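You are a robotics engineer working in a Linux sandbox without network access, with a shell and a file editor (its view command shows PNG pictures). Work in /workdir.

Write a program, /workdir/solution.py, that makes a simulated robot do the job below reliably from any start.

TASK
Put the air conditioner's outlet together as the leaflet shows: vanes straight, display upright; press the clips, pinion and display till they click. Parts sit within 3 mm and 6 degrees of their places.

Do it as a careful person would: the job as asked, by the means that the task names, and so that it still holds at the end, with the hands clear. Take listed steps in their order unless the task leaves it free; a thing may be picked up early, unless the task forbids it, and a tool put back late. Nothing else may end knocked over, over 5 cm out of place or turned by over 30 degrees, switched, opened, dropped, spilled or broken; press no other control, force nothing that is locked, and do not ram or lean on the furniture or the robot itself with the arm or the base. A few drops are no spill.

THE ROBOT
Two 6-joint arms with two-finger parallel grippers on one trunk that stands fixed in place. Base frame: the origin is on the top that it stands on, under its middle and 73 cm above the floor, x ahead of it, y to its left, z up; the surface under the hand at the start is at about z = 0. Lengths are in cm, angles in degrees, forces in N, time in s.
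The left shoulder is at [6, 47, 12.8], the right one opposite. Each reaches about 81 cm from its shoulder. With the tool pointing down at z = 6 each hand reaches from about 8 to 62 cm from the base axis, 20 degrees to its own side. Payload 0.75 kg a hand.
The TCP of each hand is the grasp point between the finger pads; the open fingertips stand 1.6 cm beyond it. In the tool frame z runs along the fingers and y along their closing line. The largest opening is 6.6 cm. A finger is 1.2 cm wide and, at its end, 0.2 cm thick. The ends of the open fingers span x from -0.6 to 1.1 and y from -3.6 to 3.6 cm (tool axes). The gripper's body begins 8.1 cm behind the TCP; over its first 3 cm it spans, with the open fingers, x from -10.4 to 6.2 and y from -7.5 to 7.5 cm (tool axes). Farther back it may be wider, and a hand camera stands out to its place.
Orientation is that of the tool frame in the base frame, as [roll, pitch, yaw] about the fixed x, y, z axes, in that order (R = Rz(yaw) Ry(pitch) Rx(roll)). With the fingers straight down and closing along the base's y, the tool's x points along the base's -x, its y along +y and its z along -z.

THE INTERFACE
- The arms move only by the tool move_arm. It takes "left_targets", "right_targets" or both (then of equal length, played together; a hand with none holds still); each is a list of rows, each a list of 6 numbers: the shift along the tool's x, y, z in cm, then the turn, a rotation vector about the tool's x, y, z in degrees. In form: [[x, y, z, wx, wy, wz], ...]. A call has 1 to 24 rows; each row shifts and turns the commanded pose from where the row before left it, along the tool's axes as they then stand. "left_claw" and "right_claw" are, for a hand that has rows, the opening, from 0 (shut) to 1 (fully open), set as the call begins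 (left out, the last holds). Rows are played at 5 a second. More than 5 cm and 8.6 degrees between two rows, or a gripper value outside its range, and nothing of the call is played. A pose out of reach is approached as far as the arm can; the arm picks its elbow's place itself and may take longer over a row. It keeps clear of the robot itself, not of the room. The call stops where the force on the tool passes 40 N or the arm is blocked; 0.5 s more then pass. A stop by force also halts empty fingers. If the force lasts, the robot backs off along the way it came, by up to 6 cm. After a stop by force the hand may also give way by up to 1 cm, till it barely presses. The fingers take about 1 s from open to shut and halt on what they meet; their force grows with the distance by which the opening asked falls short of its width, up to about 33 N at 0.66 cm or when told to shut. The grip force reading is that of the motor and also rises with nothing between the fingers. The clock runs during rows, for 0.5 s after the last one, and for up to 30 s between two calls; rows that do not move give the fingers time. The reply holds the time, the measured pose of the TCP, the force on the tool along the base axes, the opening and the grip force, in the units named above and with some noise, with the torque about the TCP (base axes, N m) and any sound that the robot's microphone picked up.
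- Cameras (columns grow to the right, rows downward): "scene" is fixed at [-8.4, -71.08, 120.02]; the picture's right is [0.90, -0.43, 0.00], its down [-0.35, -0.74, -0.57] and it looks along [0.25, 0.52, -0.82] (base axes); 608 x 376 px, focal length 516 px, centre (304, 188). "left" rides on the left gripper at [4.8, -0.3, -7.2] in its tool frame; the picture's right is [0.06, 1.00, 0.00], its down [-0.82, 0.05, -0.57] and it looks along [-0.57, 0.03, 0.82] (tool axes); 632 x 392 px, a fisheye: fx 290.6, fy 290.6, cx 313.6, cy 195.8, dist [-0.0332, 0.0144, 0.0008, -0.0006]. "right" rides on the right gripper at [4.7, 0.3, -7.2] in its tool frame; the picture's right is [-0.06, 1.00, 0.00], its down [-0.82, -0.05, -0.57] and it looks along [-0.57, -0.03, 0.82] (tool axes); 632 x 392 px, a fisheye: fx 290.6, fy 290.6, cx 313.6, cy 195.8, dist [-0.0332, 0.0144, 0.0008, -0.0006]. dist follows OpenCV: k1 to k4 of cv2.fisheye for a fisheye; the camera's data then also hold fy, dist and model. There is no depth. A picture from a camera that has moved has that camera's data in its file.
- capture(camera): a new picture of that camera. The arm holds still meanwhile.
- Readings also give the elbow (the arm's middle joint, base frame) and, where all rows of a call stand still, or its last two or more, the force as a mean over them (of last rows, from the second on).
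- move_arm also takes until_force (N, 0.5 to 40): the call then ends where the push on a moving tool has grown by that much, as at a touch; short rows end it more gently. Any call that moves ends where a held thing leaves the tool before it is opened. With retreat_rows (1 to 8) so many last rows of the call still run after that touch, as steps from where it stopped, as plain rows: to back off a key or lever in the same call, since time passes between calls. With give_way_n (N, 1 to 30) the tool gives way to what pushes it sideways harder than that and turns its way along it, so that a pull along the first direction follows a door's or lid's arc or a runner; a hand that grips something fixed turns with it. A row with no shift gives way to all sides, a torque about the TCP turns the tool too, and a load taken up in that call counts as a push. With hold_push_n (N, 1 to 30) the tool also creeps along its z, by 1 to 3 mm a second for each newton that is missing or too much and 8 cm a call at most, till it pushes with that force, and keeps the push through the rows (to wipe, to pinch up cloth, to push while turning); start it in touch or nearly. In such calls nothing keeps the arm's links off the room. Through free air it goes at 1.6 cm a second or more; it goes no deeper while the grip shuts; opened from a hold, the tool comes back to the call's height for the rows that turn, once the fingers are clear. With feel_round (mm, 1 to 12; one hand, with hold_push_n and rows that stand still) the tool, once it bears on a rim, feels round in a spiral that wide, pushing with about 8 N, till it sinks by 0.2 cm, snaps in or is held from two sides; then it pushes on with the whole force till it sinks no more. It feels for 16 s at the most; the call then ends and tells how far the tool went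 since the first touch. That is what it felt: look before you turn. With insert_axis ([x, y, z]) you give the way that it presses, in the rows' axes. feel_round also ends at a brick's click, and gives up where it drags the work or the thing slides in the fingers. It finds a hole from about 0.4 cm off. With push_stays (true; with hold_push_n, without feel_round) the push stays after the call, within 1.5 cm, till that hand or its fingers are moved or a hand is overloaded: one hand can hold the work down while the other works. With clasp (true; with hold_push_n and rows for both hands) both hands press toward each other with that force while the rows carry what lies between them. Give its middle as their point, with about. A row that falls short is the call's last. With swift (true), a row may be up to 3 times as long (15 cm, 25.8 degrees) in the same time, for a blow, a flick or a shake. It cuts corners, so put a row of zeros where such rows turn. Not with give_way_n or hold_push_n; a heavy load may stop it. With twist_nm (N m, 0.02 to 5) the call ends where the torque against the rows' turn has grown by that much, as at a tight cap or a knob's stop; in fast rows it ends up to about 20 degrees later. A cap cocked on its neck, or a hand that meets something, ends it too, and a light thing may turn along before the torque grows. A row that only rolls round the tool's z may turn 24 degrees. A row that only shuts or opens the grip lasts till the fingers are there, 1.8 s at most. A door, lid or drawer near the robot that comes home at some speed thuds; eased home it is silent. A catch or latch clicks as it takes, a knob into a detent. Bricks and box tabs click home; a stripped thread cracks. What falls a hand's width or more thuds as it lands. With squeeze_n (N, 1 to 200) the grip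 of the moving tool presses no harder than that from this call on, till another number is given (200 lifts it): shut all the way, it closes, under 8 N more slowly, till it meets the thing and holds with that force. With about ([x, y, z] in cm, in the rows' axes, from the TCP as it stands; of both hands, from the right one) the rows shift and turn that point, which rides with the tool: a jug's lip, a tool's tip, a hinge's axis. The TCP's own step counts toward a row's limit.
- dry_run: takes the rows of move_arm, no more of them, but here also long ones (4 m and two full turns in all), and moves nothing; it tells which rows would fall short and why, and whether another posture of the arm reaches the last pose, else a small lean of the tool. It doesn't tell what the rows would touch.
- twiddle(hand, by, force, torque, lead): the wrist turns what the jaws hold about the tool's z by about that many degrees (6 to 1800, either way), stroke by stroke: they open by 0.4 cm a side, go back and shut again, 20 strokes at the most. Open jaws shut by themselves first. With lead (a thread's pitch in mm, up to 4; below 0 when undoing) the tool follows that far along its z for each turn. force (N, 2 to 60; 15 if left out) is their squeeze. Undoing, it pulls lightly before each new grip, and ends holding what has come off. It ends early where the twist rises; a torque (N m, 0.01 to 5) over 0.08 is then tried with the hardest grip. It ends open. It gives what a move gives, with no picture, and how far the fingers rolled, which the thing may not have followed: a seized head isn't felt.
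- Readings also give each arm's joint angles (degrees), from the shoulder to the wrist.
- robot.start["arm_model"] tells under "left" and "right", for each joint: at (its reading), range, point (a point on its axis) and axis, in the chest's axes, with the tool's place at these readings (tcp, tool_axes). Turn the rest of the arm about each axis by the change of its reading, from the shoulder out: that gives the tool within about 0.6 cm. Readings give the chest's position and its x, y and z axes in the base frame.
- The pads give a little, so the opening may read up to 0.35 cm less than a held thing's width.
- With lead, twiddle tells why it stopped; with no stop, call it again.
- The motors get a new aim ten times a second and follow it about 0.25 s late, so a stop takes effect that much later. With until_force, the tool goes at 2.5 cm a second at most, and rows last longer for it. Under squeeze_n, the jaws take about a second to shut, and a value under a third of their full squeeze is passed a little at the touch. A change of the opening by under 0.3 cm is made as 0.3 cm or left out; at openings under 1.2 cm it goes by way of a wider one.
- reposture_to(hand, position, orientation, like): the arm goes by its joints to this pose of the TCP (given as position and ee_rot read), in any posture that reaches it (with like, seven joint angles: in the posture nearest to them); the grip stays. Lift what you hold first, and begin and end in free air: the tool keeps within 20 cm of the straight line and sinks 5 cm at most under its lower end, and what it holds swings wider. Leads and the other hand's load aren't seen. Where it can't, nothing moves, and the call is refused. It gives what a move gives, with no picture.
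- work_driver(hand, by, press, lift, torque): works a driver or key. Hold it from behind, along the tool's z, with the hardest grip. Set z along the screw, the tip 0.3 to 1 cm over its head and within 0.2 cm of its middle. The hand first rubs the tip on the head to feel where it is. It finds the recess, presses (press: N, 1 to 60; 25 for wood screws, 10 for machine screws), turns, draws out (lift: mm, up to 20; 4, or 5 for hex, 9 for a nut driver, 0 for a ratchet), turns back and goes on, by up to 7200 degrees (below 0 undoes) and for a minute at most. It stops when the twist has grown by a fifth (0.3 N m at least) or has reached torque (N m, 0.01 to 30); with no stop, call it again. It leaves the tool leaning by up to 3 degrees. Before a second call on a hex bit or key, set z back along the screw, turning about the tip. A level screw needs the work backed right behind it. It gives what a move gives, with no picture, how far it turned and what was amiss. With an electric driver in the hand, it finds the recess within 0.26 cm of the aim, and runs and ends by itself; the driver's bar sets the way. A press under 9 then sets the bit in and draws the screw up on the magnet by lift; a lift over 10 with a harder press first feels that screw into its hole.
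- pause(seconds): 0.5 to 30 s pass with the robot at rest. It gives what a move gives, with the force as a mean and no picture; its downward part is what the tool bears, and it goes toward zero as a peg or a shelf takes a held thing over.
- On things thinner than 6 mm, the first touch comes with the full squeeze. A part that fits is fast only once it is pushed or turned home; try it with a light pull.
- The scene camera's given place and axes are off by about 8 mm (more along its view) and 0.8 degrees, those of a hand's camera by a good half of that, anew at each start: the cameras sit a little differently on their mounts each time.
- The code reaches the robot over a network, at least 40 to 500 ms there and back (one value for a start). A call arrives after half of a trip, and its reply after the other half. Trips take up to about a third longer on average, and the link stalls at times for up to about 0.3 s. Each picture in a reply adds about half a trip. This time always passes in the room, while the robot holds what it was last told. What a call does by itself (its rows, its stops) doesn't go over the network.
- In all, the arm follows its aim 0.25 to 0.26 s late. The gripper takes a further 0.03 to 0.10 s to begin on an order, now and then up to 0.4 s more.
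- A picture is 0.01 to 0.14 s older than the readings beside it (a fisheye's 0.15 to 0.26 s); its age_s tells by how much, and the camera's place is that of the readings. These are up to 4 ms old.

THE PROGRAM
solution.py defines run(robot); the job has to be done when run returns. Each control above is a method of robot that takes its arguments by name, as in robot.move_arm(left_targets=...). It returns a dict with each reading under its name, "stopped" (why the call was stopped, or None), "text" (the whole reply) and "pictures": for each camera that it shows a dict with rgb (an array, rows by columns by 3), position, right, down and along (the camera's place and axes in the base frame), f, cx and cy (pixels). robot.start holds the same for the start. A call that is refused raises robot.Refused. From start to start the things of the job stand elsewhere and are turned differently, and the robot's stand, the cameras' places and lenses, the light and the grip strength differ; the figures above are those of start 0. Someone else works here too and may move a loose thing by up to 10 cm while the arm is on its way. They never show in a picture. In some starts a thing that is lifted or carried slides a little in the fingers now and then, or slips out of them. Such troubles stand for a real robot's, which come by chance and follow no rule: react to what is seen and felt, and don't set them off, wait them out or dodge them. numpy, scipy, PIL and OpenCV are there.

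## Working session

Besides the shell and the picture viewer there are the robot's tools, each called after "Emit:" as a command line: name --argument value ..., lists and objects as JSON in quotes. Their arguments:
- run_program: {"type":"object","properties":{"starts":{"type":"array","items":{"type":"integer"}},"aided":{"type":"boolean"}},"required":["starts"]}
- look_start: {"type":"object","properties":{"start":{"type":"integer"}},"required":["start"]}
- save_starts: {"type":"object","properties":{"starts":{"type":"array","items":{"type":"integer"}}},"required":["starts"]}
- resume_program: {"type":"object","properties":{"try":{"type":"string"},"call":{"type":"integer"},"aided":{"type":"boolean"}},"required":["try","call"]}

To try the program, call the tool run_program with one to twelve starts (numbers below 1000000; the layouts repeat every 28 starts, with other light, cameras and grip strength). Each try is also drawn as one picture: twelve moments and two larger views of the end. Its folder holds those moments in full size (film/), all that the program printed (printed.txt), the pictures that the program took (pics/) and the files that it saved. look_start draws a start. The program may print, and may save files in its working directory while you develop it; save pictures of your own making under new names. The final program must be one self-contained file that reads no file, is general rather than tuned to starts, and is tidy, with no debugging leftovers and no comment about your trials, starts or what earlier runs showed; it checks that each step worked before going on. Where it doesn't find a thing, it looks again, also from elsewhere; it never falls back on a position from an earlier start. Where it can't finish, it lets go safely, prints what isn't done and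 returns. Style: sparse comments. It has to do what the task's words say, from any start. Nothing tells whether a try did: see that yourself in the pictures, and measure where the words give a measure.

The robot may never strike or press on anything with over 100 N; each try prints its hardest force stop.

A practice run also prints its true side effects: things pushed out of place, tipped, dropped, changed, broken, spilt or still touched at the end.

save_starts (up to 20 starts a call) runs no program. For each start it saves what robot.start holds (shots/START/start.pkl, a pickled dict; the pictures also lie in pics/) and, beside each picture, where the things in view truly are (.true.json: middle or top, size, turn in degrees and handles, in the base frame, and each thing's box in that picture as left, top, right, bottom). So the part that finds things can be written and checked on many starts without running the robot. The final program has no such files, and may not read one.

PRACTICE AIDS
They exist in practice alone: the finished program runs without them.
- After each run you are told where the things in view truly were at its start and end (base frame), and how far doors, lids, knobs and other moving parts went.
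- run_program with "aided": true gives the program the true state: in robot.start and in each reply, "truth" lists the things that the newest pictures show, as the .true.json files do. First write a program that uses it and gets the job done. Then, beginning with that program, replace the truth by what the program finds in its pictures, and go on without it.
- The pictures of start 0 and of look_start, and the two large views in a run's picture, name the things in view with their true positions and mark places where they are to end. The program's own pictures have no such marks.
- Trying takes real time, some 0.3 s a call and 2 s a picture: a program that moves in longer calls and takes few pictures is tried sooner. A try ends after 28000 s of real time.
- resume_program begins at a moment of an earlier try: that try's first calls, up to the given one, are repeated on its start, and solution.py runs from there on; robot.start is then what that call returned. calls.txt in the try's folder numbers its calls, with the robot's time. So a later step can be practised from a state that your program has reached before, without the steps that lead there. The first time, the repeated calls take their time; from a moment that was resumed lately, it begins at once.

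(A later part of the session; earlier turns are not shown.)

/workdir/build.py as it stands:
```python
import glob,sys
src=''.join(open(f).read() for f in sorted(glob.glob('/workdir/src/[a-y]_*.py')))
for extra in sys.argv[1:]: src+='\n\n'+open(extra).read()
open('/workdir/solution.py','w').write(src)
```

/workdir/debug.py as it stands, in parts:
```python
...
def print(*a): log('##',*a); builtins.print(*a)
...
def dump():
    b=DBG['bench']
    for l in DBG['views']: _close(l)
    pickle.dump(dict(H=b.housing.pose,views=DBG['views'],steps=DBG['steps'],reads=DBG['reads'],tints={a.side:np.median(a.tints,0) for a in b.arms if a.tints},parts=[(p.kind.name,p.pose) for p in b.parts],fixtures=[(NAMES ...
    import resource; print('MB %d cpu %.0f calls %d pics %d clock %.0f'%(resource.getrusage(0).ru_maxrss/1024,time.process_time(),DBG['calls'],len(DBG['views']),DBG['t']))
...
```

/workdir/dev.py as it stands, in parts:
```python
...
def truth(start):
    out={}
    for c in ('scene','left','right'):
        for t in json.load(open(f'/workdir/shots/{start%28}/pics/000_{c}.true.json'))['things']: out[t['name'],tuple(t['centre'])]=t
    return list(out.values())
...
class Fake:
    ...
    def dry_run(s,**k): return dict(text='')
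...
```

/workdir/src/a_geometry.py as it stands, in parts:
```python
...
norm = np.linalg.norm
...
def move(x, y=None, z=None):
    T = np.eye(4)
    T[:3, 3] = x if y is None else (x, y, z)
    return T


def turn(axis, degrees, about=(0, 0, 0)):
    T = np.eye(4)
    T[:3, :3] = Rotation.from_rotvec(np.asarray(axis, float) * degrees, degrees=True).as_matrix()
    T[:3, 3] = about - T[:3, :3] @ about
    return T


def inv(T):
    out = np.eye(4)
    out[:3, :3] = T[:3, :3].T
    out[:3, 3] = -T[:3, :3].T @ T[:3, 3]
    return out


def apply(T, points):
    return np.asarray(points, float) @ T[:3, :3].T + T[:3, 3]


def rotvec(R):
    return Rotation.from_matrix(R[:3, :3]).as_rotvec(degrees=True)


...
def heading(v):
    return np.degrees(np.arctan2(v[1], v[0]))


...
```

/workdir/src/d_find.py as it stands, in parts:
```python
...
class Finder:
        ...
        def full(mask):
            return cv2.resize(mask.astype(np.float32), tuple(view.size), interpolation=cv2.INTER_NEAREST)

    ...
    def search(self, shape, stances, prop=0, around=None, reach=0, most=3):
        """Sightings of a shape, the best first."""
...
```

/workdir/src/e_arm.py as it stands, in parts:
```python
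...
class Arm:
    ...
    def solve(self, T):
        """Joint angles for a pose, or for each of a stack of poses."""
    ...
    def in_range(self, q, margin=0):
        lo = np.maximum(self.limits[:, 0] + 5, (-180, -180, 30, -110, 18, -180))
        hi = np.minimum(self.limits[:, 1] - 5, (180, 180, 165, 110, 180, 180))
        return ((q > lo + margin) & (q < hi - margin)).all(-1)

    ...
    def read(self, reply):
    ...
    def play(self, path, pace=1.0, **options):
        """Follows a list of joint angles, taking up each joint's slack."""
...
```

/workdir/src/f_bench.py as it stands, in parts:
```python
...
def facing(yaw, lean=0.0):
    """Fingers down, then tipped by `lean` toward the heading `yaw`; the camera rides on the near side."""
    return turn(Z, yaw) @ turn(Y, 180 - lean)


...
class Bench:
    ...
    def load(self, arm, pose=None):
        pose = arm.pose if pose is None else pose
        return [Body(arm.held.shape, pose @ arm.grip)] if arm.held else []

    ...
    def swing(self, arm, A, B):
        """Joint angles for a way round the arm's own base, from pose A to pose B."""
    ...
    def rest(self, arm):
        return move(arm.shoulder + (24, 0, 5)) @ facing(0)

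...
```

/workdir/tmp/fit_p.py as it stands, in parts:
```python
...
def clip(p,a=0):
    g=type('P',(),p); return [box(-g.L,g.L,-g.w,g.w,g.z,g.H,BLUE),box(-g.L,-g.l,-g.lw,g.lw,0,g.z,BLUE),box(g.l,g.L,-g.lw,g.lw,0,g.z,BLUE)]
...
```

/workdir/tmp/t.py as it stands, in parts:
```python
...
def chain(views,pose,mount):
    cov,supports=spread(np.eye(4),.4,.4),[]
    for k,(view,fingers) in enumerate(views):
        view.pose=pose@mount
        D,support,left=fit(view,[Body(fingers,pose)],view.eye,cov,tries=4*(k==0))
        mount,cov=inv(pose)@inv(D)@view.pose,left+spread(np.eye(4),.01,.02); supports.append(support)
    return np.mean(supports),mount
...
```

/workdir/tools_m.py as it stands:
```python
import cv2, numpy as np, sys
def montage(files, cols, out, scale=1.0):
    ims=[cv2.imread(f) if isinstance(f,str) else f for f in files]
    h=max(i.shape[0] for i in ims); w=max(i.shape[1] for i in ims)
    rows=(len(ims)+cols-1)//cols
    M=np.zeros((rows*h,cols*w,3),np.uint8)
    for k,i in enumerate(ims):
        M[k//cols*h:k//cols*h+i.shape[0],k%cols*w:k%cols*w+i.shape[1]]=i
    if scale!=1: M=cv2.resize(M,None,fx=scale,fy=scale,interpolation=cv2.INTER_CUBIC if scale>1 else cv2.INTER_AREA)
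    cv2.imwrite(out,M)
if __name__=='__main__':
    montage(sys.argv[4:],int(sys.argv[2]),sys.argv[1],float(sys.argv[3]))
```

```bash
cd /workdir; grep -v "  cmd\|steer\|fingers [0-9]\|> rise" runs/023_start35/log.txt | grep "PLAN\|##\|not allowed\|REPLY" | uniq -c | cut -c1-170 | grep -v "PLAN vane" | head -90; echo; grep -v "  cmd\|steer\|fingers [0-9]\|> rise" runs/023_start38/log.txt | grep "PLAN\|##\|not allowed\|REPLY" | uniq -c | cut -c1-170 | grep -v "PLAN vane"| head -60
```

```text
      1 PLAN left link bar t337 c196 left from [26.6  5.3  2.1] lean (1, 0) w 0.90 -> [13.  9.  0.] lean (0, 0) slop 0 up 0 
      1      not allowed left [19.  38.2  5. ]
      1 ## the left arm would meet the robot
      1      not allowed left [18.5 38.   5. ]
      1 ## the left arm would meet the robot
      1      not allowed left [18.7 38.1  5. ]
      1 ## the left arm would meet the robot
      1 PLAN left link bar t1358 c916 left from [13.   9.   1.2] lean (1, 1) w 0.90 -> [31.6  5.2  4. ] lean (0, 0) slop 0 up 0 SEAT
      1 PLAN right link bar t1436 c971 right from [ 51.2 -29.3   1.2] lean (0, 1) w 0.90 -> [31.5 -9.8  4. ] lean (0, 0) slop 0 up 0 SEAT
      1 PLAN flap t1511 c1023 left from [40.7  3.4  1. ] lean (-2, 4) w 4.49 -> [24.  -2.3  3. ] lean (0, 0) slop 0 up 0 SEAT
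      1 PLAN left clip t1596 c1080 right from [ 39.5 -22.8   0.6] lean (-35, 0) w 2.70 -> [13.5 22.9  0. ] lean (50, 0) slop 5 up 0 
      1 PLAN left clip t1674 c1124 left from [13.6 23.1  0.7] lean (0, 0) w 2.70 -> [24.1 12.8  2.8] lean (0, 0) slop 0 up 0 SEAT
      1    REPLY left None ['heard: snap']
      1 PLAN right clip t1758 c1178 right from [ 18.4 -46.    0.6] lean (50, 0) w 2.70 -> [ 36.1 -29.    0. ] lean (-35, 0) slop 5 up 0 
     20      not allowed right [ 18.7 -44.7   3.9]
      1 ## the right arm has no free way
      1 PLAN right clip t1768 c1179 right from [ 18.4 -46.    0.6] lean (-30, 0) w 2.70 -> [ 36.2 -29.    0. ] lean (50, 0) slop 10 up 0 
     20      not allowed right [ 18.7 -44.9   3.7]
      1 ## the right arm has no free way
      1 PLAN right clip t1768 c1179 right from [ 18.4 -46.    0.6] lean (30, 0) w 2.70 -> [13.  10.   0.5] lean (25, 0) slop 5 up 90 
     20      not allowed right [ 18.5 -45.4   6.5]
      1 ## the right arm has no free way
      1 PLAN right clip t1768 c1179 right from [ 18.4 -46.    0.6] lean (50, 0) w 2.70 -> [ 36.1 -29.    0. ] lean (-35, 0) slop 5 up 0 
     20      not allowed right [ 18.7 -44.7   3.9]
      1 ## the right arm has no free way
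      1 PLAN right clip t1768 c1179 right from [ 18.4 -46.    0.6] lean (-30, 0) w 2.70 -> [ 36.2 -29.    0. ] lean (50, 0) slop 10 up 0 
     20      not allowed right [ 18.7 -44.9   3.7]
      1 ## the right arm has no free way
      1 PLAN right clip t1768 c1179 right from [ 18.4 -46.    0.6] lean (30, 0) w 2.70 -> [13.  10.   0.5] lean (25, 0) slop 5 up 90 
     20      not allowed right [ 18.5 -45.4   6.5]
      1 ## the right arm has no free way
      1 PLAN right clip t1768 c1179 right from [ 18.4 -46.    0.6] lean (50, 0) w 2.70 -> [ 36.1 -29.    0. ] lean (-35, 0) slop 5 up 0 
     20      not allowed right [ 18.7 -44.7   3.9]
      1 ## the right arm has no free way
      1 PLAN right clip t1768 c1179 right from [ 18.4 -46.    0.6] lean (-30, 0) w 2.70 -> [ 36.2 -29.    0. ] lean (50, 0) slop 10 up 0 
     20      not allowed right [ 18.7 -44.9   3.7]
      1 ## the right arm has no free way
      1 PLAN right clip t1768 c1179 right from [ 18.4 -46.    0.6] lean (30, 0) w 2.70 -> [13.  10.   0.5] lean (25, 0) slop 5 up 90 
     20      not allowed right [ 18.5 -45.4   6.5]
      1 ## the right arm has no free way
      1 PLAN right clip t1768 c1179 right from [ 18.4 -46.    0.6] lean (50, 0) w 2.70 -> [ 36.1 -29.    0. ] lean (-35, 0) slop 5 up 0 
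     20      not allowed right [ 18.7 -44.7   3.9]
      1 ## the right arm has no free way
      1 PLAN right clip t1768 c1179 right from [ 18.4 -46.    0.6] lean (-30, 0) w 2.70 -> [ 36.2 -29.    0. ] lean (50, 0) slop 10 up 0 
     20      not allowed right [ 18.7 -44.9   3.7]
      1 ## the right arm has no free way
      1 PLAN right clip t1768 c1179 right from [ 18.4 -46.    0.6] lean (30, 0) w 2.70 -> [13.  10.   0.5] lean (25, 0) slop 5 up 90 
     20      not allowed right [ 18.5 -45.4   6.5]
      1 ## the right arm has no free way
      1 PLAN right clip t1768 c1179 right from [ 18.4 -46.    0.6] lean (50, 0) w 2.70 -> [ 36.1 -29.    0. ] lean (-35, 0) slop 5 up 0 
     20      not allowed right [ 18.7 -44.7   3.9]
      1 ## the right arm has no free way
      1 PLAN right clip t1768 c1179 right from [ 18.4 -46.    0.6] lean (-30, 0) w 2.70 -> [ 36.2 -29.    0. ] lean (50, 0) slop 10 up 0 
     20      not allowed right [ 18.7 -44.9   3.7]
      1 ## the right arm has no free way
      1 ## Stopped: the right clip could not be put in
      1 ## Not done: right clip, motor, pinion, display
      1 ## MB 220 cpu 238 calls 1179 pics 147 clock 1768

      1      not allowed left [11.2 30.9  4.8]
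      1 ## the left arm would meet the robot
      1      not allowed left [13.9 34.2  5. ]
      1 ## the left arm would meet the robot
      1 PLAN left link bar t1437 c936 right from [ 23.5 -28.    0.6] lean (-33, 0) w 1.28 -> [10.2 11.2  0. ] lean (50, 0) slop 15 up 0 
      1 PLAN left link bar t1505 c976 left from [10.1 11.3  1. ] lean (0, 1) w 0.90 -> [31.4  5.1  4. ] lean (0, 0) slop 0 up 0 SEAT
      1 PLAN right link bar t1588 c1031 right from [ 19.1 -43.    1.3] lean (-5, 2) w 0.90 -> [31.3 -9.9  4. ] lean (-5, 0) slop 0 up 0 SEAT
     20      not allowed right [ 19.4 -43.3   6.1]
      1 ## the right arm has no free way
      1 PLAN right link bar t1593 c1032 right from [ 19.1 -43.    1.3] lean (-3, 0) w 1.28 -> [31.3 -9.9  4. ] lean (-5, 0) slop 0 up 0 SEAT
     19      not allowed right [ 19.4 -42.8   4.6]
      1 ## the right arm has no free way
      1 PLAN right link bar t1593 c1032 right from [ 19.1 -43.    1.3] lean (10, 2) w 0.90 -> [31.3 -9.9  4. ] lean (10, 0) slop 0 up 0 SEAT
     20      not allowed right [ 19.  -43.    6.2]
      1 ## the right arm has no free way
      1 PLAN right link bar t1593 c1032 right from [ 19.1 -43.    1.3] lean (-25, 2) w 0.90 -> [31.3 -9.9  4. ] lean (-25, 0) slop 0 up 0 SEAT
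     20      not allowed right [ 19.6 -43.6   4.9]
      1 ## the right arm has no free way
      1 PLAN right link bar t1593 c1032 right from [ 19.1 -43.    1.3] lean (-23, 0) w 1.28 -> [31.3 -9.9  4. ] lean (-25, 0) slop 0 up 0 SEAT
      1 PLAN flap t1689 c1082 left from [40.2  6.3  1.8] lean (-1, 1) w 4.49 -> [23.8 -2.3  3. ] lean (0, 0) slop 0 up 0 SEAT
      1 PLAN left clip t1775 c1137 right from [ 11.5 -29.1   0.6] lean (-30, 0) w 2.70 -> [10.1 11.3  0. ] lean (45, 0) slop 15 up 0 
      1 PLAN left clip t1847 c1175 left from [10.  11.4  0.4] lean (0, 0) w 2.70 -> [23.9 12.7  2.8] lean (0, 0) slop 0 up 0 SEAT
      1    REPLY left None ['heard: snap']
      1 PLAN right clip t1923 c1225 right from [ 20.2 -33.7   0.6] lean (-30, 0) w 2.70 -> [ 30.1 -27.6   0. ] lean (50, 0) slop 10 up 0 
      1 PLAN right clip t1994 c1264 right from [ 30.2 -27.6   0.7] lean (0, 0) w 2.70 -> [ 23.6 -17.4   2.8] lean (0, 0) slop 0 up 0 SEAT
      1    REPLY right None ['heard: snap']
      1 PLAN motor t2070 c1312 right from [ 34.  -54.1   1.4] lean (0, 1) w 2.80 -> [ 29.4 -20.5   0.8] lean (0, 0) slop 0 up 0 SEAT
      1 PLAN motor t2080 c1316 right from [ 33.9 -54.3   1.5] lean (0, 0) w 2.80 -> [ 29.4 -20.5   0.8] lean (0, 0) slop 0 up 0 SEAT
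      1 PLAN pinion t2153 c1367 right from [15.2 -6.8  0.8] lean (0, 0) w 2.16 -> [ 29.4 -20.5   2.9] lean (0, 0) slop 0 up 0 SEAT
      1    REPLY right None ['heard: snap']
      1 PLAN display t2307 c1481 right from [ 45.  -28.1   1. ] lean (10, 0) w 3.20 -> [12.  0.  0.] lean (10, 0) slop 0 up 0 
      1 PLAN display t2372 c1521 left from [11.9  0.2  1. ] lean (1, 0) w 3.20 -> [28.9 15.7  0.8] lean (0, 0) slop 0 up 0 SEAT
      1    REPLY left None ['heard: snap']
      1 ## The outlet is put together.
      1 ## MB 215 cpu 137 calls 1597 pics 182 clock 2494
```

View /workdir/runs/023_start35/film.png

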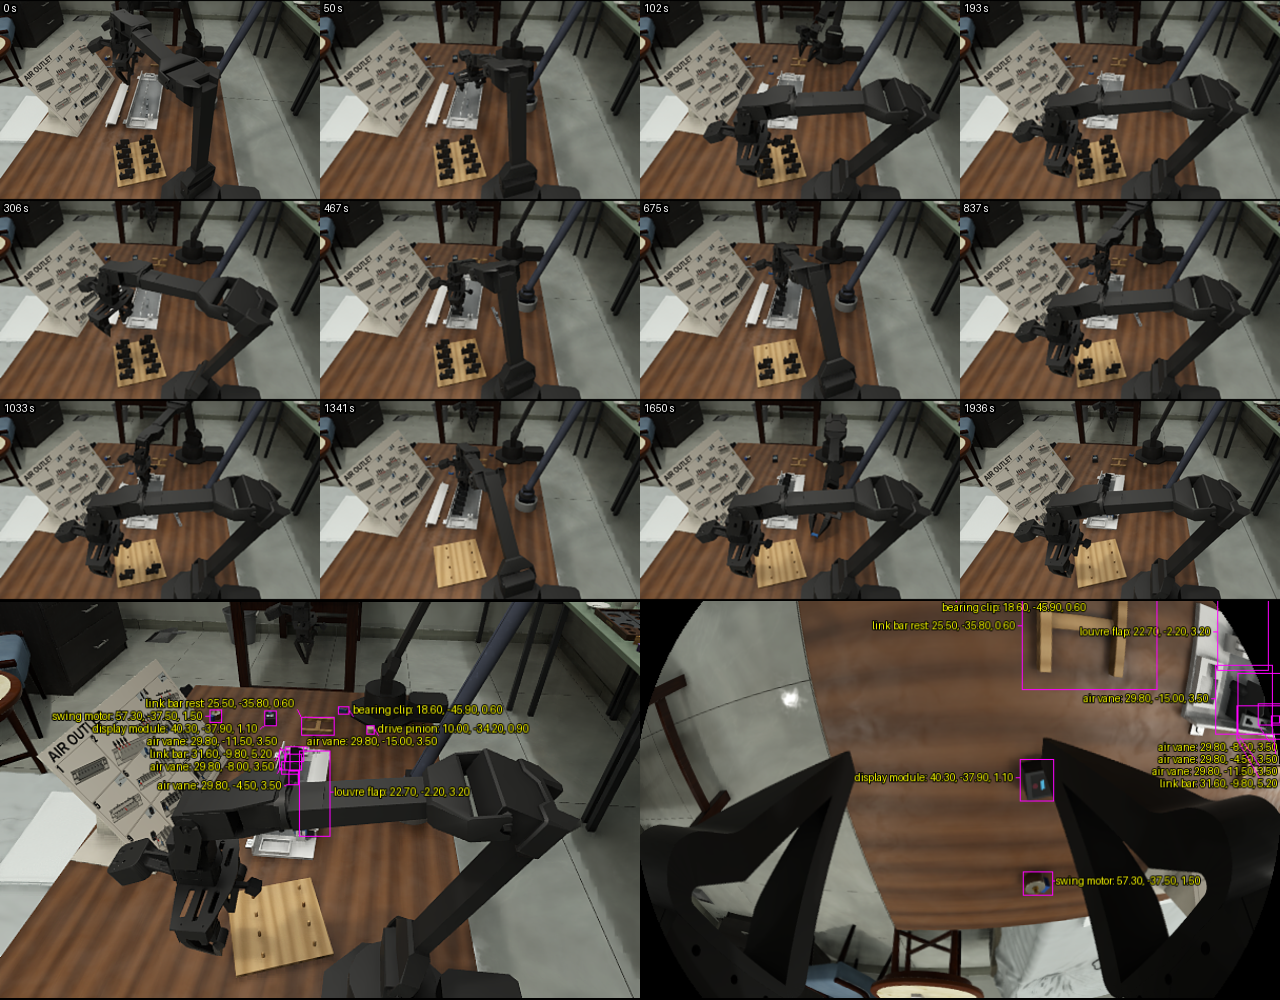

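```bash
cd /workdir; cat > tmp/probe.py <<'E'
import pickle
def run(robot):
    b=Bench(robot); rng=np.random.default_rng(int(abs(robot.start['left_position'][0]*1000))); out=[]
    for a in b.arms: a.play(b.swing(a,a.pose,b.rest(a)))
    while len(out)<500:
        arm=b.arms[len(out)%2]
        bearing=-np.sign(arm.shoulder[1])*rng.uniform(-30,100); d=apply(turn(Z,bearing),X)
        R=facing(bearing+rng.uniform(-170,170),rng.uniform(-60,60))@turn(X,rng.normal(0,4))
        z=rng.uniform(1.5,12) if rng.random()<.6 else rng.uniform(1.5,4)
        poses=[move(arm.shoulder*(1,1,0)+r*d+z*Z)@R for r in np.arange(30,5,-1.5)]
        qs=np.array([arm.solve(T) for T in poses]); ok=arm.in_range(qs)
        if not ok[:8].all(): continue
        qs=qs[:len(qs) if ok.all() else ok.argmin()]
        way=b.swing(arm,arm.pose,poses[0]); way=way[:-1][::-(1+len(way)//6)][::-1]
        Ts=[arm.chain(q)[0] for q in [arm.q,*way,*qs]]
        rows=[[float(v) for v in (*D[:3,3],*rotvec(D))] for D in (inv(A)@B for A,B in zip(Ts,Ts[1:]))]
        try: r=robot.dry_run(**{arm.side+'_targets':rows[:24]})
        except robot.Refused as e: continue
        out.append((arm.side,len(way),qs,Ts[1+len(way):],r['text']))
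        if len(out)<5: print(len(way),r['text'][:600],list(r))
    pickle.dump(out,open('probe.pkl','wb'))
E
python3 build.py tmp/probe.py
```

```text
(no output)
```

Emit:
run_program --starts '[0,7]'

```text
start 0: the program ran to its end; ended at 77 s after 502 calls; force stops 0; side effects: none; picture: runs/024_start0/film.png
truly, at the start (base frame, cm): air vane middle [22.9, 42.9, 3.5], turned -76.0 degrees; air vane middle [23.9, 38.8, 3.5], turned -76.0 degrees; air vane middle [24.9, 34.7, 3.5], turned -76.0 degrees; air vane middle [26.0, 30.6, 3.5], turned -76.0 degrees; air vane middle [31.4, 45.0, 3.5], turned -76.0 degrees; air vane middle [32.4, 40.9, 3.5], turned -76.0 degrees; air vane middle [33.5, 36.9, 3.5], turned -76.0 degrees; air vane middle [34.5, 32.8, 3.5], turned -76.0 degrees; link bar middle [14.5, -24.4, 1.2], turned -15.0 degrees; link bar middle [38.8, -30.8, 1.2], turned -8.0 degrees; louvre flap middle [41.8, 5.3, 1.6], turned -98.0 degrees; swing motor middle [8.5, -12.9, 1.5], turned 8.0 degrees; bearing clip middle [38.3, -26.1, 0.6], turned -58.0 degrees; bearing clip middle [13.1, 4.2, 0.6], turned 68.0 degrees; drive pinion middle [55.0, -31.3, 0.9], turned -172.0 degrees; display module middle [32.3, -41.0, 1.1], turned 98.0 degrees
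truly, at the end (base frame, cm): air vane middle [22.9, 42.9, 3.5], turned -76.0 degrees; air vane middle [23.9, 38.8, 3.5], turned -76.0 degrees; air vane middle [24.9, 34.7, 3.5], turned -76.0 degrees; air vane middle [26.0, 30.6, 3.5], turned -76.0 degrees; air vane middle [31.4, 45.0, 3.5], turned -76.0 degrees; air vane middle [32.4, 40.9, 3.5], turned -76.0 degrees; air vane middle [33.5, 36.9, 3.5], turned -76.0 degrees; air vane middle [34.5, 32.8, 3.5], turned -76.0 degrees; link bar middle [14.5, -24.4, 1.2], turned -15.0 degrees; link bar middle [38.8, -30.8, 1.2], turned -8.0 degrees; louvre flap middle [41.8, 5.3, 1.6], turned -98.0 degrees; swing motor middle [8.5, -12.9, 1.5], turned 8.0 degrees; bearing clip middle [38.3, -26.1, 0.6], turned -58.0 degrees; bearing clip middle [13.1, 4.2, 0.6], turned 68.0 degrees; drive pinion middle [55.0, -31.3, 0.9], turned -172.0 degrees; display module middle [32.3, -41.0, 1.1], turned 98.0 degrees
4 left hand would fall short: row 17, 18, 19, 20, 21 (row 17: the arm would meet the robot's body; short by 0.9 cm and 0.0 degrees; no clear posture reaches the last pose from here) ['stopped', 'text', 'left hand would fall short', 'pictures']
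5 right hand would fall short: row 15, 16, 17, 18, 19, 20, 21 (row 15: the arm would meet the robot's body; short by 1.2 cm and 0.0 degrees; no clear posture reaches the last pose from here) ['stopped', 'text', 'right hand would fall short', 'pictures']
6 left hand would fall short: row 18, 19, 20, 21, 22, 23 (row 18: the arm would meet the robot's body; short by 1.3 cm and 0.0 degrees; no clear posture reaches the last pose from here) ['stopped', 'text', 'left hand would fall short', 'pictures']
4 right hand would fall short: row 17, 18, 19, 20, 21 (row 17: the arm would meet the robot's body; short by 1.7 cm and 0.0 degrees; no clear posture reaches the last pose from here) ['stopped', 'text', 'right hand would fall short', 'pictures']

start 7: the program ran to its end; ended at 67 s after 502 calls; force stops 0; side effects: none; picture: runs/024_start7/film.png
truly, at the start (base frame, cm): air vane middle [19.6, 38.2, 3.5], turned -70.0 degrees; air vane middle [21.0, 34.3, 3.5], turned -70.0 degrees; air vane middle [22.4, 30.3, 3.5], turned -70.0 degrees; air vane middle [23.9, 26.4, 3.5], turned -70.0 degrees; air vane middle [27.8, 41.2, 3.5], turned -70.0 degrees; air vane middle [29.3, 37.3, 3.5], turned -70.0 degrees; air vane middle [30.7, 33.3, 3.5], turned -70.0 degrees; air vane middle [32.1, 29.4, 3.5], turned -70.0 degrees; link bar middle [51.4, -29.1, 1.2], turned -166.0 degrees; link bar middle [26.5, 5.3, 2.0], turned -84.0 degrees; louvre flap middle [40.4, 3.5, 1.6], turned -89.0 degrees; swing motor middle [57.3, -37.5, 1.5], turned 149.0 degrees; bearing clip middle [18.6, -45.9, 0.6], turned 72.0 degrees; bearing clip middle [39.7, -22.7, 0.6], turned 79.0 degrees; drive pinion middle [10.0, -34.2, 0.9], turned 65.0 degrees; display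 module middle [40.3, -37.9, 1.1], turned 9.0 degrees
truly, at the end (base frame, cm): air vane middle [19.6, 38.2, 3.5], turned -70.0 degrees; air vane middle [21.0, 34.3, 3.5], turned -70.0 degrees; air vane middle [22.4, 30.3, 3.5], turned -70.0 degrees; air vane middle [23.9, 26.4, 3.5], turned -70.0 degrees; air vane middle [27.8, 41.2, 3.5], turned -70.0 degrees; air vane middle [29.3, 37.3, 3.5], turned -70.0 degrees; air vane middle [30.7, 33.3, 3.5], turned -70.0 degrees; air vane middle [32.1, 29.4, 3.5], turned -70.0 degrees; link bar middle [51.4, -29.1, 1.2], turned -166.0 degrees; link bar middle [26.5, 5.3, 2.0], turned -84.0 degrees; louvre flap middle [40.4, 3.5, 1.6], turned -89.0 degrees; swing motor middle [57.3, -37.5, 1.5], turned 149.0 degrees; bearing clip middle [18.6, -45.9, 0.6], turned 72.0 degrees; bearing clip middle [39.7, -22.7, 0.6], turned 79.0 degrees; drive pinion middle [10.0, -34.2, 0.9], turned 65.0 degrees; display module middle [40.3, -37.9, 1.1], turned 9.0 degrees
5 left hand would fall short: row 16, 17, 18 (row 16: the arm would meet the robot's body; short by 1.4 cm and 0.0 degrees; no clear posture reaches the last pose from here) ['stopped', 'text', 'left hand would fall short', 'pictures']
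4 right hand would fall short: row 18, 19, 20, 21 (row 18: the arm would meet the robot's body; short by 0.6 cm and 0.0 degrees; no clear posture reaches the last pose from here) ['stopped', 'text', 'right hand would fall short', 'pictures']
6 left hand would fall short: row 15, 16, 17 (row 15: the arm would meet the robot's body; short by 0.7 cm and 0.0 degrees; no clear posture reaches the last pose from here; it does with the tool turned by [-10.0, 11.0, 0.0] degrees about the base axes) ['stopped', 'text', 'left hand would fall short', 'pictures']
3 right hand would fall short: row 14, 15, 16, 17, 18, 19, 20 (row 14: the arm would meet the robot's body; short by 1.6 cm and 0.0 degrees; no clear posture reaches the last pose from here) ['stopped', 'text', 'right hand would fall short', 'pictures']
```

```bash
cd /workdir; export OMP_NUM_THREADS=1 OPENBLAS_NUM_THREADS=1; cat > tmp/pr.py <<'E'
exec(open('/workdir/dev.py').read())
import re
S=[]; other=0
for run in ('024_start0','024_start7'):
    b=Bench(Fake(int(run.split('start')[1])))
    for side,n,qs,Ts,text in pickle.load(open(f'runs/{run}/probe.pkl','rb')):
        arm=getattr(b,side); m=re.search(r'\(row (\d+): ([^;]*); short by ([\d.]+) cm',text); Ts=Ts[:24-n]
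        k=len(Ts) if not m else int(m[1])-1-n
        if k<1 or (m and 'body' not in m[2]): other+=1; continue
        S.append(dict(side=side,arm=arm,qs=qs,Ts=np.array(Ts),k=k,short=float(m[3]) if m else None))
E
cat > tmp/t.py <<'E'
exec(open('/workdir/tmp/pr.py').read())
print(len(S),other,sum(s['short'] is None for s in S))
rows=[]
for s in S:
    if s['short'] is None: continue
    T=s['Ts'][s['k']]; a=s['arm']; p=T[:3,3]-a.shoulder*(1,1,0); be=heading(p); R=(turn(Z,-be)@T)[:3,:3]
    rows.append((norm(p[:2])+.75,p[2],be*-np.sign(a.shoulder[1]),*R[:,2],*R[:,0],s['short']))
rows=np.array(rows); np.save('tmp/rows.npy',rows)
# boundary radius by radial lean (tool z . outward) and height
for lo,hi in ((-.9,-.6),(-.6,-.35),(-.35,-.1),(-.1,.1),(.1,.35),(.35,.6),(.6,.9)):
    print(lo,hi,[ '%4.1f..%4.1f(%d)'%(r.min(),r.max(),len(r)) if len(r) else '' for z0,z1 in ((1.5,2.5),(2.5,4),(4,7),(7,12)) for r in [rows[(rows[:,3]>lo)&(rows[:,3]<hi)&(rows[:,1]>z0)&(rows[:,1]<z1),0]]])
m=rows[(abs(rows[:,3])<.15)&(rows[:,1]<4)]
print(m[np.argsort(m[:,2])][:60])
E
python3 tmp/t.py
```

```text
993 7 40
-0.9 -0.6 ['11.2..14.2(16)', '11.2..14.2(17)', '12.7..14.3(12)', ' 6.8..15.8(12)']
-0.6 -0.35 ['11.3..14.3(21)', '11.2..14.3(30)', '12.7..15.7(15)', ' 6.8..15.7(30)']
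-0.35 -0.1 ['11.3..17.3(35)', '11.2..17.3(58)', '11.2..17.3(32)', ' 8.2..15.8(63)']
-0.1 0.1 ['12.7..18.8(68)', '12.7..18.8(98)', '11.3..17.3(57)', ' 8.2..17.2(68)']
0.1 0.35 ['14.2..23.3(54)', '15.7..24.7(77)', '14.3..20.3(24)', ' 9.7..17.2(56)']
0.35 0.6 ['20.2..24.7(13)', '18.7..24.8(27)', '15.7..23.3(25)', '11.3..21.7(44)']
0.6 0.9 ['', '', '', '21.7..21.7(1)']
[[ 17.25   3.11 -28.08  -0.08  -0.37  -0.93  -0.14  -0.92   0.38   0.9 ]
 [ 18.75   3.43 -27.96   0.12   0.23  -0.97  -0.23  -0.94  -0.25   0.4 ]
 [ 17.25   3.26 -27.18   0.04   0.34  -0.94  -0.33  -0.88  -0.33   1.6 ]
 [ 17.25   3.86 -26.59  -0.09  -0.29  -0.95   0.49   0.82  -0.3    0.5 ]
 [ 17.25   1.52 -26.49   0.04  -0.04  -1.    -0.99   0.16  -0.05   0.5 ]
 [ 18.75   2.68 -24.56   0.03  -0.06  -1.    -0.54  -0.84   0.04   0.3 ]
 [ 17.25   3.98 -24.31  -0.08   0.06  -0.99  -0.53  -0.85  -0.01   1.  ]
 [ 17.25   2.03 -23.09  -0.07  -0.1   -0.99  -0.03   0.99  -0.1    0.7 ]
 [ 12.75   2.43 -22.57  -0.07   0.01  -1.    -0.99  -0.13   0.07   1.  ]
 [ 12.75   3.65 -21.21  -0.12  -0.05  -0.99  -0.96  -0.26   0.13   0.9 ]
 [ 17.25   3.96 -20.59  -0.11   0.32  -0.94   0.56  -0.76  -0.33   0.4 ]
 [ 18.75   1.58 -20.39   0.15   0.38  -0.91   0.18   0.9    0.4    1.7 ]
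 [ 15.75   3.78 -19.62  -0.01  -0.77  -0.64  -0.05  -0.63   0.77   1.8 ]
 [ 14.25   3.95 -19.6    0.1   -0.05  -0.99   0.9   -0.41   0.11   1.6 ]
 [ 17.25   2.87 -19.46   0.01   0.62  -0.79  -0.04   0.79   0.62   0.9 ]
 [ 18.75   2.78 -19.33   0.12  -0.01  -0.99   0.34   0.94   0.03   0.5 ]
 [ 17.25   3.98 -19.18   0.08  -0.01  -1.     0.82  -0.57   0.07   0.6 ]
 [ 17.25   1.55 -19.08  -0.06   0.16  -0.99   0.03  -0.99  -0.16   0.9 ]
 [ 17.25   3.26 -18.01  -0.01  -0.16  -0.99  -0.02   0.99  -0.16   0.7 ]
 [ 15.75   1.53 -17.95   0.03   0.03  -1.    -0.85   0.53  -0.01   1.4 ]
 [ 17.25   1.78 -15.93  -0.09   0.46  -0.88   0.34  -0.82  -0.47   1.1 ]
 [ 18.75   2.31 -14.7    0.12   0.64  -0.76  -0.13  -0.74  -0.65   1.5 ]
 [ 17.25   3.53 -14.03   0.02   0.37  -0.93   0.14   0.92   0.37   1.1 ]
 [ 18.75   2.45 -13.81   0.09   0.79  -0.61   0.15   0.6    0.79   0.9 ]
 [ 15.75   2.52 -11.49  -0.12   0.1   -0.99  -0.73   0.67   0.16   1.5 ]
 [ 17.25   3.51 -10.65   0.03  -0.19  -0.98   0.79   0.61  -0.09   0.4 ]
 [ 14.25   3.8  -10.61   0.07   0.12  -0.99   0.85   0.51   0.12   1.8 ]
 [ 17.25   2.19 -10.55  -0.06  -0.05  -1.    -0.29   0.96  -0.03   0.6 ]
 [ 17.25   3.96 -10.46   0.05   0.05  -1.     0.45  -0.89  -0.02   1.  ]
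 [ 18.75   1.57  -8.4    0.13   0.17  -0.98  -0.12  -0.98  -0.19   1.5 ]
 [ 15.75   3.78  -8.31  -0.08   0.03  -1.    -0.64   0.77   0.08   1.7 ]
 [ 15.75   3.18  -8.1   -0.07  -0.1   -0.99  -0.89  -0.44   0.1    0.5 ]
 [ 14.25   3.31  -5.29  -0.12  -0.11  -0.99  -0.92  -0.37   0.15   0.9 ]
 [ 15.75   3.89  -5.25   0.14   0.04  -0.99   0.83  -0.55   0.09   1.6 ]
 [ 17.25   2.52  -4.84   0.03   0.31  -0.95   0.31   0.9    0.31   1.3 ]
 [ 15.75   2.2   -3.57   0.09  -0.15  -0.98   0.89  -0.42   0.15   0.9 ]
 [ 17.25   2.16  -3.29   0.01  -0.36  -0.93   0.07   0.93  -0.36   1.1 ]
 [ 17.25   2.33  -3.03  -0.06   0.54  -0.84  -0.11   0.83   0.55   0.4 ]
 [ 17.25   1.74  -2.95   0.15   0.08  -0.99  -0.78  -0.61  -0.17   0.9 ]
 [ 17.25   1.69  -2.85  -0.02  -0.47  -0.88   0.19   0.87  -0.47   1.2 ]
 [ 18.75   2.7   -2.67   0.06   0.51  -0.86  -0.05  -0.86  -0.52   0.8 ]
 [ 17.25   2.61  -2.65  -0.01   0.5   -0.86  -0.02  -0.86  -0.5    0.9 ]
 [ 17.25   3.01  -2.47   0.02   0.82  -0.57  -0.03  -0.57  -0.82   1.7 ]
 [ 17.25   1.61  -1.75   0.14  -0.06  -0.99  -0.72   0.68  -0.14   1.5 ]
 [ 17.25   2.87  -1.18  -0.04   0.6   -0.8    0.02  -0.8   -0.6    0.8 ]
 [ 17.25   2.22   0.48   0.04   0.04  -1.    -0.02   1.     0.03   0.6 ]
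 [ 15.75   2.98   0.55  -0.11  -0.37  -0.92  -0.11  -0.92   0.38   1.3 ]
 [ 15.75   2.54   1.46   0.01   0.11  -0.99  -0.88   0.47   0.04   0.8 ]
 [ 17.25   3.55   2.04   0.13  -0.31  -0.94   0.19  -0.92   0.33   1.4 ]
 [ 18.75   2.09   2.83   0.04   0.73  -0.69   0.02   0.69   0.73   0.5 ]
 [ 12.75   2.35   3.16   0.04   0.06  -1.    -0.99   0.1   -0.04   1.8 ]
 [ 17.25   2.71   4.07   0.1    0.26  -0.96   0.06  -0.96  -0.26   1.  ]
 [ 17.25   3.39   4.09   0.06   0.18  -0.98   0.58   0.79   0.18   0.6 ]
 [ 17.25   2.59   4.38   0.12   0.18  -0.98   0.34   0.92   0.21   1.5 ]
 [ 15.75   3.15   4.47  -0.09  -0.81  -0.59   0.08   0.58  -0.81   1.7 ]
 [ 15.75   2.33   4.55  -0.1    0.21  -0.97   0.3   -0.92  -0.23   1.2 ]
 [ 17.25   3.51   4.65  -0.06   0.44  -0.89  -0.25  -0.87  -0.42   0.5 ]
 [ 15.75   1.57   5.35  -0.09  -0.29  -0.95  -0.16  -0.94   0.3    1.8 ]
 [ 18.75   3.63   6.     0.06  -0.73  -0.69  -0.04   0.68  -0.73   0.4 ]
 [ 17.25   3.05   6.99   0.11   0.08  -0.99  -0.7   -0.7   -0.13   1.  ]]
```

```bash
cd /workdir; export OMP_NUM_THREADS=1 OPENBLAS_NUM_THREADS=1; cat > tmp/t.py <<'E'
exec(open('/workdir/tmp/pr.py').read())
from scipy.optimize import least_squares
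B=[];J=[]
for s in S:
    if s['short'] is None or s['short']>2.1: continue
    T=s['Ts'][s['k']].copy(); a=s['arm']; T[:3,3]-=a.shoulder*(1,1,0); be=heading(T[:3,3]); T=move(s['short']-.3,0,0)@turn(Z,-be)@T; B.append(T); J.append((be*-np.sign(a.shoulder[1]),*s['qs'][s['k']]))
B=np.array(B); J=np.array(J); print(len(B))
def dist(p,B=B):
    h0,h1=p[:2]; sp=p[2:].reshape(-1,4); sp=np.vstack([sp,sp*(1,-1,1,1)])
    P=sp[:,:3]@B[:,:3,:3].transpose(0,2,1)+B[:,None,:3,3]
    d=np.sqrt(P[...,0]**2+P[...,1]**2+(P[...,2]-np.clip(P[...,2],h0,h1))**2)-sp[:,3]
    return d.min(1),d.argmin(1)%(len(sp)//2)
rng=np.random.default_rng(0)
for n in (2,3,4,5):
    best=None
    for t in range(25):
        p0=np.r_[0,12,np.c_[rng.normal(0,4,n),rng.uniform(0,6,n),rng.uniform(-15,0,n),np.full(n,10)].ravel()]
        r=least_squares(lambda p:dist(p)[0],p0,loss='soft_l1',f_scale=.3,max_nfev=60)
        if best is None or r.cost<best.cost: best=r
    d,w=dist(best.x); print(n,best.cost,np.percentile(d,(1,5,25,50,75,95,99)),best.x[:2]); print(np.c_[best.x[2:].reshape(-1,4),np.bincount(w,minlength=n)])
o=np.argsort(-abs(d))[:20]; print(np.c_[d,B[:,0,3],B[:,2,3],B[:,:3,2],B[:,:3,0],J[:,0]][o])
E
python3 tmp/t.py
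```

```text
953
2 119.64230719430488 [-1.49 -1.22 -0.48 -0.01  0.5   1.35  2.53] [-0.    2.79]
[[ -0.52   2.42  -9.14  17.13 394.  ]
 [  0.34   3.82  -1.72  13.2  559.  ]]
3 105.86784311672854 [-1.49 -1.13 -0.45 -0.01  0.44  1.26  2.15] [0.   2.79]
[[ -0.2    3.11  -8.21  16.31 394.  ]
 [ -9.11   0.   -16.47  16.35  32.  ]
 [  0.3    3.81  -1.62  13.14 527.  ]]
4 85.88728585140413 [-1.39 -1.01 -0.37  0.01  0.39  1.02  1.65] [3.89 3.21]
[[    3.78     4.82     8.02     4.78    69.  ]
 [   -0.17     3.45    -9.14    16.01   262.  ]
 [    0.55     3.88    -3.23    13.59   500.  ]
 [-8186.31  5134.26  5714.45 11212.93   122.  ]]
5 94.7637044213843 [-1.46 -1.05 -0.43  0.    0.43  1.09  1.86] [2.94 2.73]
[[-3267.01  1988.55  2303.    4450.8    106.  ]
 [   -0.09     3.26    -8.61    16.29   352.  ]
 [   -2.21     0.56    -2.77    10.02     0.  ]
 [    3.15     1.45   -10.84    10.       0.  ]
 [    0.6      3.99    -1.59    12.94   495.  ]]
[[  2.77  14.2    8.53  -0.74  -0.34  -0.58  -0.52  -0.25   0.82  47.68]
 [  2.58  15.2    8.28  -0.64  -0.54  -0.55  -0.4   -0.39   0.83 -24.74]
 [  2.52  13.4    6.79  -0.82   0.08  -0.56  -0.55   0.14   0.82  49.57]
 [  2.42  12.3    9.55  -0.73   0.14  -0.67  -0.65   0.17   0.74   5.33]
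 [  2.4   12.7    8.92  -0.58   0.15  -0.8   -0.81  -0.02   0.59  37.75]
 [  2.13  12.3   10.03  -0.35   0.16  -0.92  -0.92   0.1    0.37  49.08]
 [  2.08  13.9    9.23  -0.31   0.11  -0.95  -0.82   0.47   0.32  18.63]
 [  1.98  13.     8.7   -0.76   0.32  -0.57  -0.54   0.18   0.82  18.54]
 [  1.97  14.3    9.09  -0.27   0.19  -0.94  -0.81   0.49   0.33 -26.24]
 [ -1.9   10.4   11.12  -0.01  -0.79  -0.61   0.03   0.61  -0.79  -9.78]
 [  1.86  19.9    2.69   0.37   0.03  -0.93  -0.9   -0.23  -0.36  36.03]
 [  1.86  13.8    8.71  -0.33  -0.08  -0.94  -0.82  -0.47   0.33  41.49]
 [  1.84  14.9    8.04  -0.52   0.51  -0.69  -0.53   0.44   0.72  16.44]
 [  1.81  13.1    9.97  -0.63   0.5   -0.59   0.46  -0.38  -0.8    5.16]
 [  1.76  14.5    8.48  -0.38  -0.23  -0.89  -0.66  -0.6    0.44  45.14]
 [ -1.75  14.5    9.18   0.45   0.69  -0.57  -0.33  -0.46  -0.82  48.42]
 [  1.75  13.1    9.35  -0.65   0.09  -0.76   0.72  -0.27  -0.64  96.62]
 [  1.69  22.7    2.65   0.44   0.29  -0.85   0.68   0.52   0.52  -5.44]
 [  1.68  15.1    8.83  -0.37  -0.55  -0.75  -0.38  -0.65   0.66  42.1 ]
 [  1.67  15.3    8.5   -0.38   0.57  -0.73  -0.39   0.62   0.68 -24.65]]
```

```bash
cd /workdir; export OMP_NUM_THREADS=1 OPENBLAS_NUM_THREADS=1; cat > tmp/t.py <<'E'
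exec(open('/workdir/dev.py').read())
for st in range(28):
    out=[]
    for t in truth(st):
        c=np.array(t['centre']); c=c*100 if abs(c).max()<2 else c
        for sh in ((6,47),(6,-47)):
            r=norm(c[:2]-sh)
            if r<18.5: out.append('%s r%.1f b%.0f t%s'%(t['name'].split()[-1],r,heading(c[:2]-sh),t.get('turn',t.get('turned'))))
    print(st,out)
print(truth(0)[0])
E
python3 tmp/t.py
sed -i 's/    while len(out)<500:/    while len(out)<600:\n        if len(out)%200==0:\n            for a in b.arms: a.set_fingers((4,2,0)[len(out)\/\/200])/; s/if len(out)<5: print.*/pass/; s/out.append((arm.side,/out.append((arm.width,arm.side,/; s/z=rng.uniform(1.5,12) if rng.random()<.6 else rng.uniform(1.5,4)/z=rng.uniform(1.5,9) if rng.random()<.5 else rng.uniform(1.5,4)/' tmp/probe.py; python3 build.py tmp/probe.py
```

```text
0 ['vane r17.4 b-14 tNone']
1 []
2 ['vane r16.1 b-42 tNone', 'bar r18.2 b5 tNone']
3 []
4 ['vane r15.4 b-21 tNone', 'vane r18.3 b-32 tNone']
5 ['bar r16.9 b42 tNone']
6 []
7 ['vane r16.2 b-33 tNone', 'clip r12.6 b5 tNone', 'pinion r13.4 b73 tNone']
8 ['vane r15.7 b-30 tNone', 'vane r16.7 b-45 tNone', 'clip r14.5 b52 tNone', 'module r17.4 b6 tNone']
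9 ['vane r15.2 b-30 tNone', 'vane r17.7 b-41 tNone']
10 ['vane r15.8 b-57 tNone', 'vane r18.3 b-69 tNone', 'bar r14.2 b16 tNone']
11 ['vane r16.5 b-67 tNone', 'vane r18.1 b-39 tNone', 'bar r17.6 b21 tNone']
12 ['bar r14.8 b90 tNone']
13 ['bar r16.5 b79 tNone']
14 ['clip r17.8 b3 tNone']
15 []
16 ['vane r15.0 b-44 tNone', 'vane r18.2 b-54 tNone', 'clip r12.9 b15 tNone']
17 ['vane r15.4 b-55 tNone', 'vane r18.5 b-27 tNone']
18 []
19 []
20 []
21 ['vane r18.2 b-25 tNone']
22 []
23 ['vane r15.6 b-35 tNone', 'bar r17.2 b73 tNone', 'clip r15.3 b62 tNone']
24 []
25 []
26 ['vane r18.3 b-29 tNone', 'pinion r16.7 b86 tNone', 'module r15.6 b1 tNone']
27 ['vane r15.8 b-57 tNone', 'vane r17.8 b-28 tNone']
{'name': 'air vane', 'centre': [22.9, 42.9, 3.5], 'size': [1.3, 5.2, 5.5], 'yaw': -76.0, 'tilt': 0, 'foot_top_z': [0.8, 6.3]}
```

Emit:
run_program --starts '[7]'

```text
start 7: the program ran to its end; ended at 89 s after 608 calls; force stops 0; side effects: none; picture: runs/025_start7/film.png
truly, at the start (base frame, cm): air vane middle [19.6, 38.2, 3.5], turned -70.0 degrees; air vane middle [21.0, 34.3, 3.5], turned -70.0 degrees; air vane middle [22.4, 30.3, 3.5], turned -70.0 degrees; air vane middle [23.9, 26.4, 3.5], turned -70.0 degrees; air vane middle [27.8, 41.2, 3.5], turned -70.0 degrees; air vane middle [29.3, 37.3, 3.5], turned -70.0 degrees; air vane middle [30.7, 33.3, 3.5], turned -70.0 degrees; air vane middle [32.1, 29.4, 3.5], turned -70.0 degrees; link bar middle [51.4, -29.1, 1.2], turned -166.0 degrees; link bar middle [26.5, 5.3, 2.0], turned -84.0 degrees; louvre flap middle [40.4, 3.5, 1.6], turned -89.0 degrees; swing motor middle [57.3, -37.5, 1.5], turned 149.0 degrees; bearing clip middle [18.6, -45.9, 0.6], turned 72.0 degrees;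 bearing clip middle [39.7, -22.7, 0.6], turned 79.0 degrees; drive pinion middle [10.0, -34.2, 0.9], turned 65.0 degrees; display module middle [40.3, -37.9, 1.1], turned 9.0 degrees
truly, at the end (base frame, cm): air vane middle [19.6, 38.2, 3.5], turned -70.0 degrees; air vane middle [21.0, 34.3, 3.5], turned -70.0 degrees; air vane middle [22.4, 30.3, 3.5], turned -70.0 degrees; air vane middle [23.9, 26.4, 3.5], turned -70.0 degrees; air vane middle [27.8, 41.2, 3.5], turned -70.0 degrees; air vane middle [29.3, 37.3, 3.5], turned -70.0 degrees; air vane middle [30.7, 33.3, 3.5], turned -70.0 degrees; air vane middle [32.1, 29.4, 3.5], turned -70.0 degrees; link bar middle [51.4, -29.1, 1.2], turned -166.0 degrees; link bar middle [26.5, 5.3, 2.0], turned -84.0 degrees; louvre flap middle [40.4, 3.5, 1.6], turned -89.0 degrees; swing motor middle [57.3, -37.5, 1.5], turned 149.0 degrees; bearing clip middle [18.6, -45.9, 0.6], turned 72.0 degrees; bearing clip middle [39.7, -22.7, 0.6], turned 79.0 degrees; drive pinion middle [10.0, -34.2, 0.9], turned 65.0 degrees; display module middle [40.3, -37.9, 1.1], turned 9.0 degrees
```

```bash
cd /workdir; export OMP_NUM_THREADS=1 OPENBLAS_NUM_THREADS=1; cat > tmp/pr.py <<'E'
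exec(open('/workdir/dev.py').read())
import re
from scipy.optimize import least_squares
S=[]; other=0
for run in ('024_start0','024_start7','025_start7'):
    b=Bench(Fake(int(run.split('start')[1])))
    for x in pickle.load(open(f'runs/{run}/probe.pkl','rb')):
        w,side,n,qs,Ts,text=x if len(x)==6 else (6.6,*x)
        arm=getattr(b,side); m=re.search(r'\(row (\d+): ([^;]*); short by ([\d.]+) cm',text); Ts=Ts[:24-n]
        k=len(Ts) if not m else int(m[1])-1-n
        if k<1 or (m and 'body' not in m[2]): other+=1; continue
        S.append(dict(w=w,side=side,arm=arm,qs=qs,Ts=np.array(Ts),k=k,short=float(m[3]) if m else None))
B=[];J=[];W=[];BW=[]
for s in S:
    if s['short'] is None or s['short']>2.1: continue
    T=s['Ts'][s['k']].copy(); a=s['arm']; T[:3,3]-=a.shoulder*(1,1,0); be=heading(T[:3,3]); T=move(s['short']-.3,0,0)@turn(Z,-be)@T; B.append(T); BW.append(turn(Z,be)@T); J.append((be*-np.sign(a.shoulder[1]),*s['qs'][s['k']])); W.append(s['w'])
B=np.array(B); J=np.array(J); W=np.array(W); BW=np.array(BW)
E
cat > tmp/t.py <<'E'
exec(open('/workdir/tmp/pr.py').read())
for w in (6.6,4,2,0):
    m=(abs(W-w)<.5)&(B[:,2,3]<5)
    print(w,m.sum())
    for lo,hi in ((-.9,-.5),(-.5,-.15),(-.15,.15),(.15,.5)):
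        k=m&(B[:,0,2]>lo)&(B[:,0,2]<hi)
        print('   inward lean',lo,hi,['%4.1f(%d)'%(np.median(B[kk,0,3]),kk.sum()) if kk.any() else '' for a,c in ((0,.2),(.2,.5),(.5,.8),(.8,1)) for kk in [k&(abs(B[:,0,1])>a)&(abs(B[:,0,1])<c)]])
# candidate: real hand points against a stack of cylinders
def model(p):
    # p: spheres in tool frame
    pass
E
python3 tmp/t.py
```

```text
6.6 568
   inward lean -0.9 -0.5 ['11.9(10)', '12.7(23)', '13.6(18)', '']
   inward lean -0.5 -0.15 ['12.0(9)', '12.8(17)', '14.3(34)', '15.3(52)']
   inward lean -0.15 0.15 ['13.3(9)', '14.8(32)', '16.6(37)', '17.0(174)']
   inward lean 0.15 0.5 ['21.3(2)', '18.0(28)', '18.9(49)', '20.0(67)']
4 142
   inward lean -0.9 -0.5 ['11.5(1)', '12.5(7)', '13.1(8)', '']
   inward lean -0.5 -0.15 ['', '12.7(3)', '13.8(5)', '14.3(19)']
   inward lean -0.15 0.15 ['13.3(6)', '14.9(7)', '15.3(13)', '16.0(43)']
   inward lean 0.15 0.5 ['', '17.5(5)', '17.9(10)', '20.2(14)']
2 137
   inward lean -0.9 -0.5 ['11.9(5)', '12.2(4)', '11.8(2)', '']
   inward lean -0.5 -0.15 ['12.3(2)', '12.8(5)', '13.2(9)', '13.1(8)']
   inward lean -0.15 0.15 ['14.2(2)', '14.3(16)', '15.8(10)', '15.3(35)']
   inward lean 0.15 0.5 ['', '18.1(8)', '20.1(15)', '19.8(14)']
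0 137
   inward lean -0.9 -0.5 ['11.9(3)', '11.8(7)', '11.7(1)', '11.1(1)']
   inward lean -0.5 -0.15 ['12.2(2)', '12.5(4)', '12.4(9)', '12.5(16)']
   inward lean -0.15 0.15 ['', '13.8(5)', '14.3(8)', '13.9(41)']
   inward lean 0.15 0.5 ['', '18.2(7)', '20.0(9)', '19.9(20)']
```

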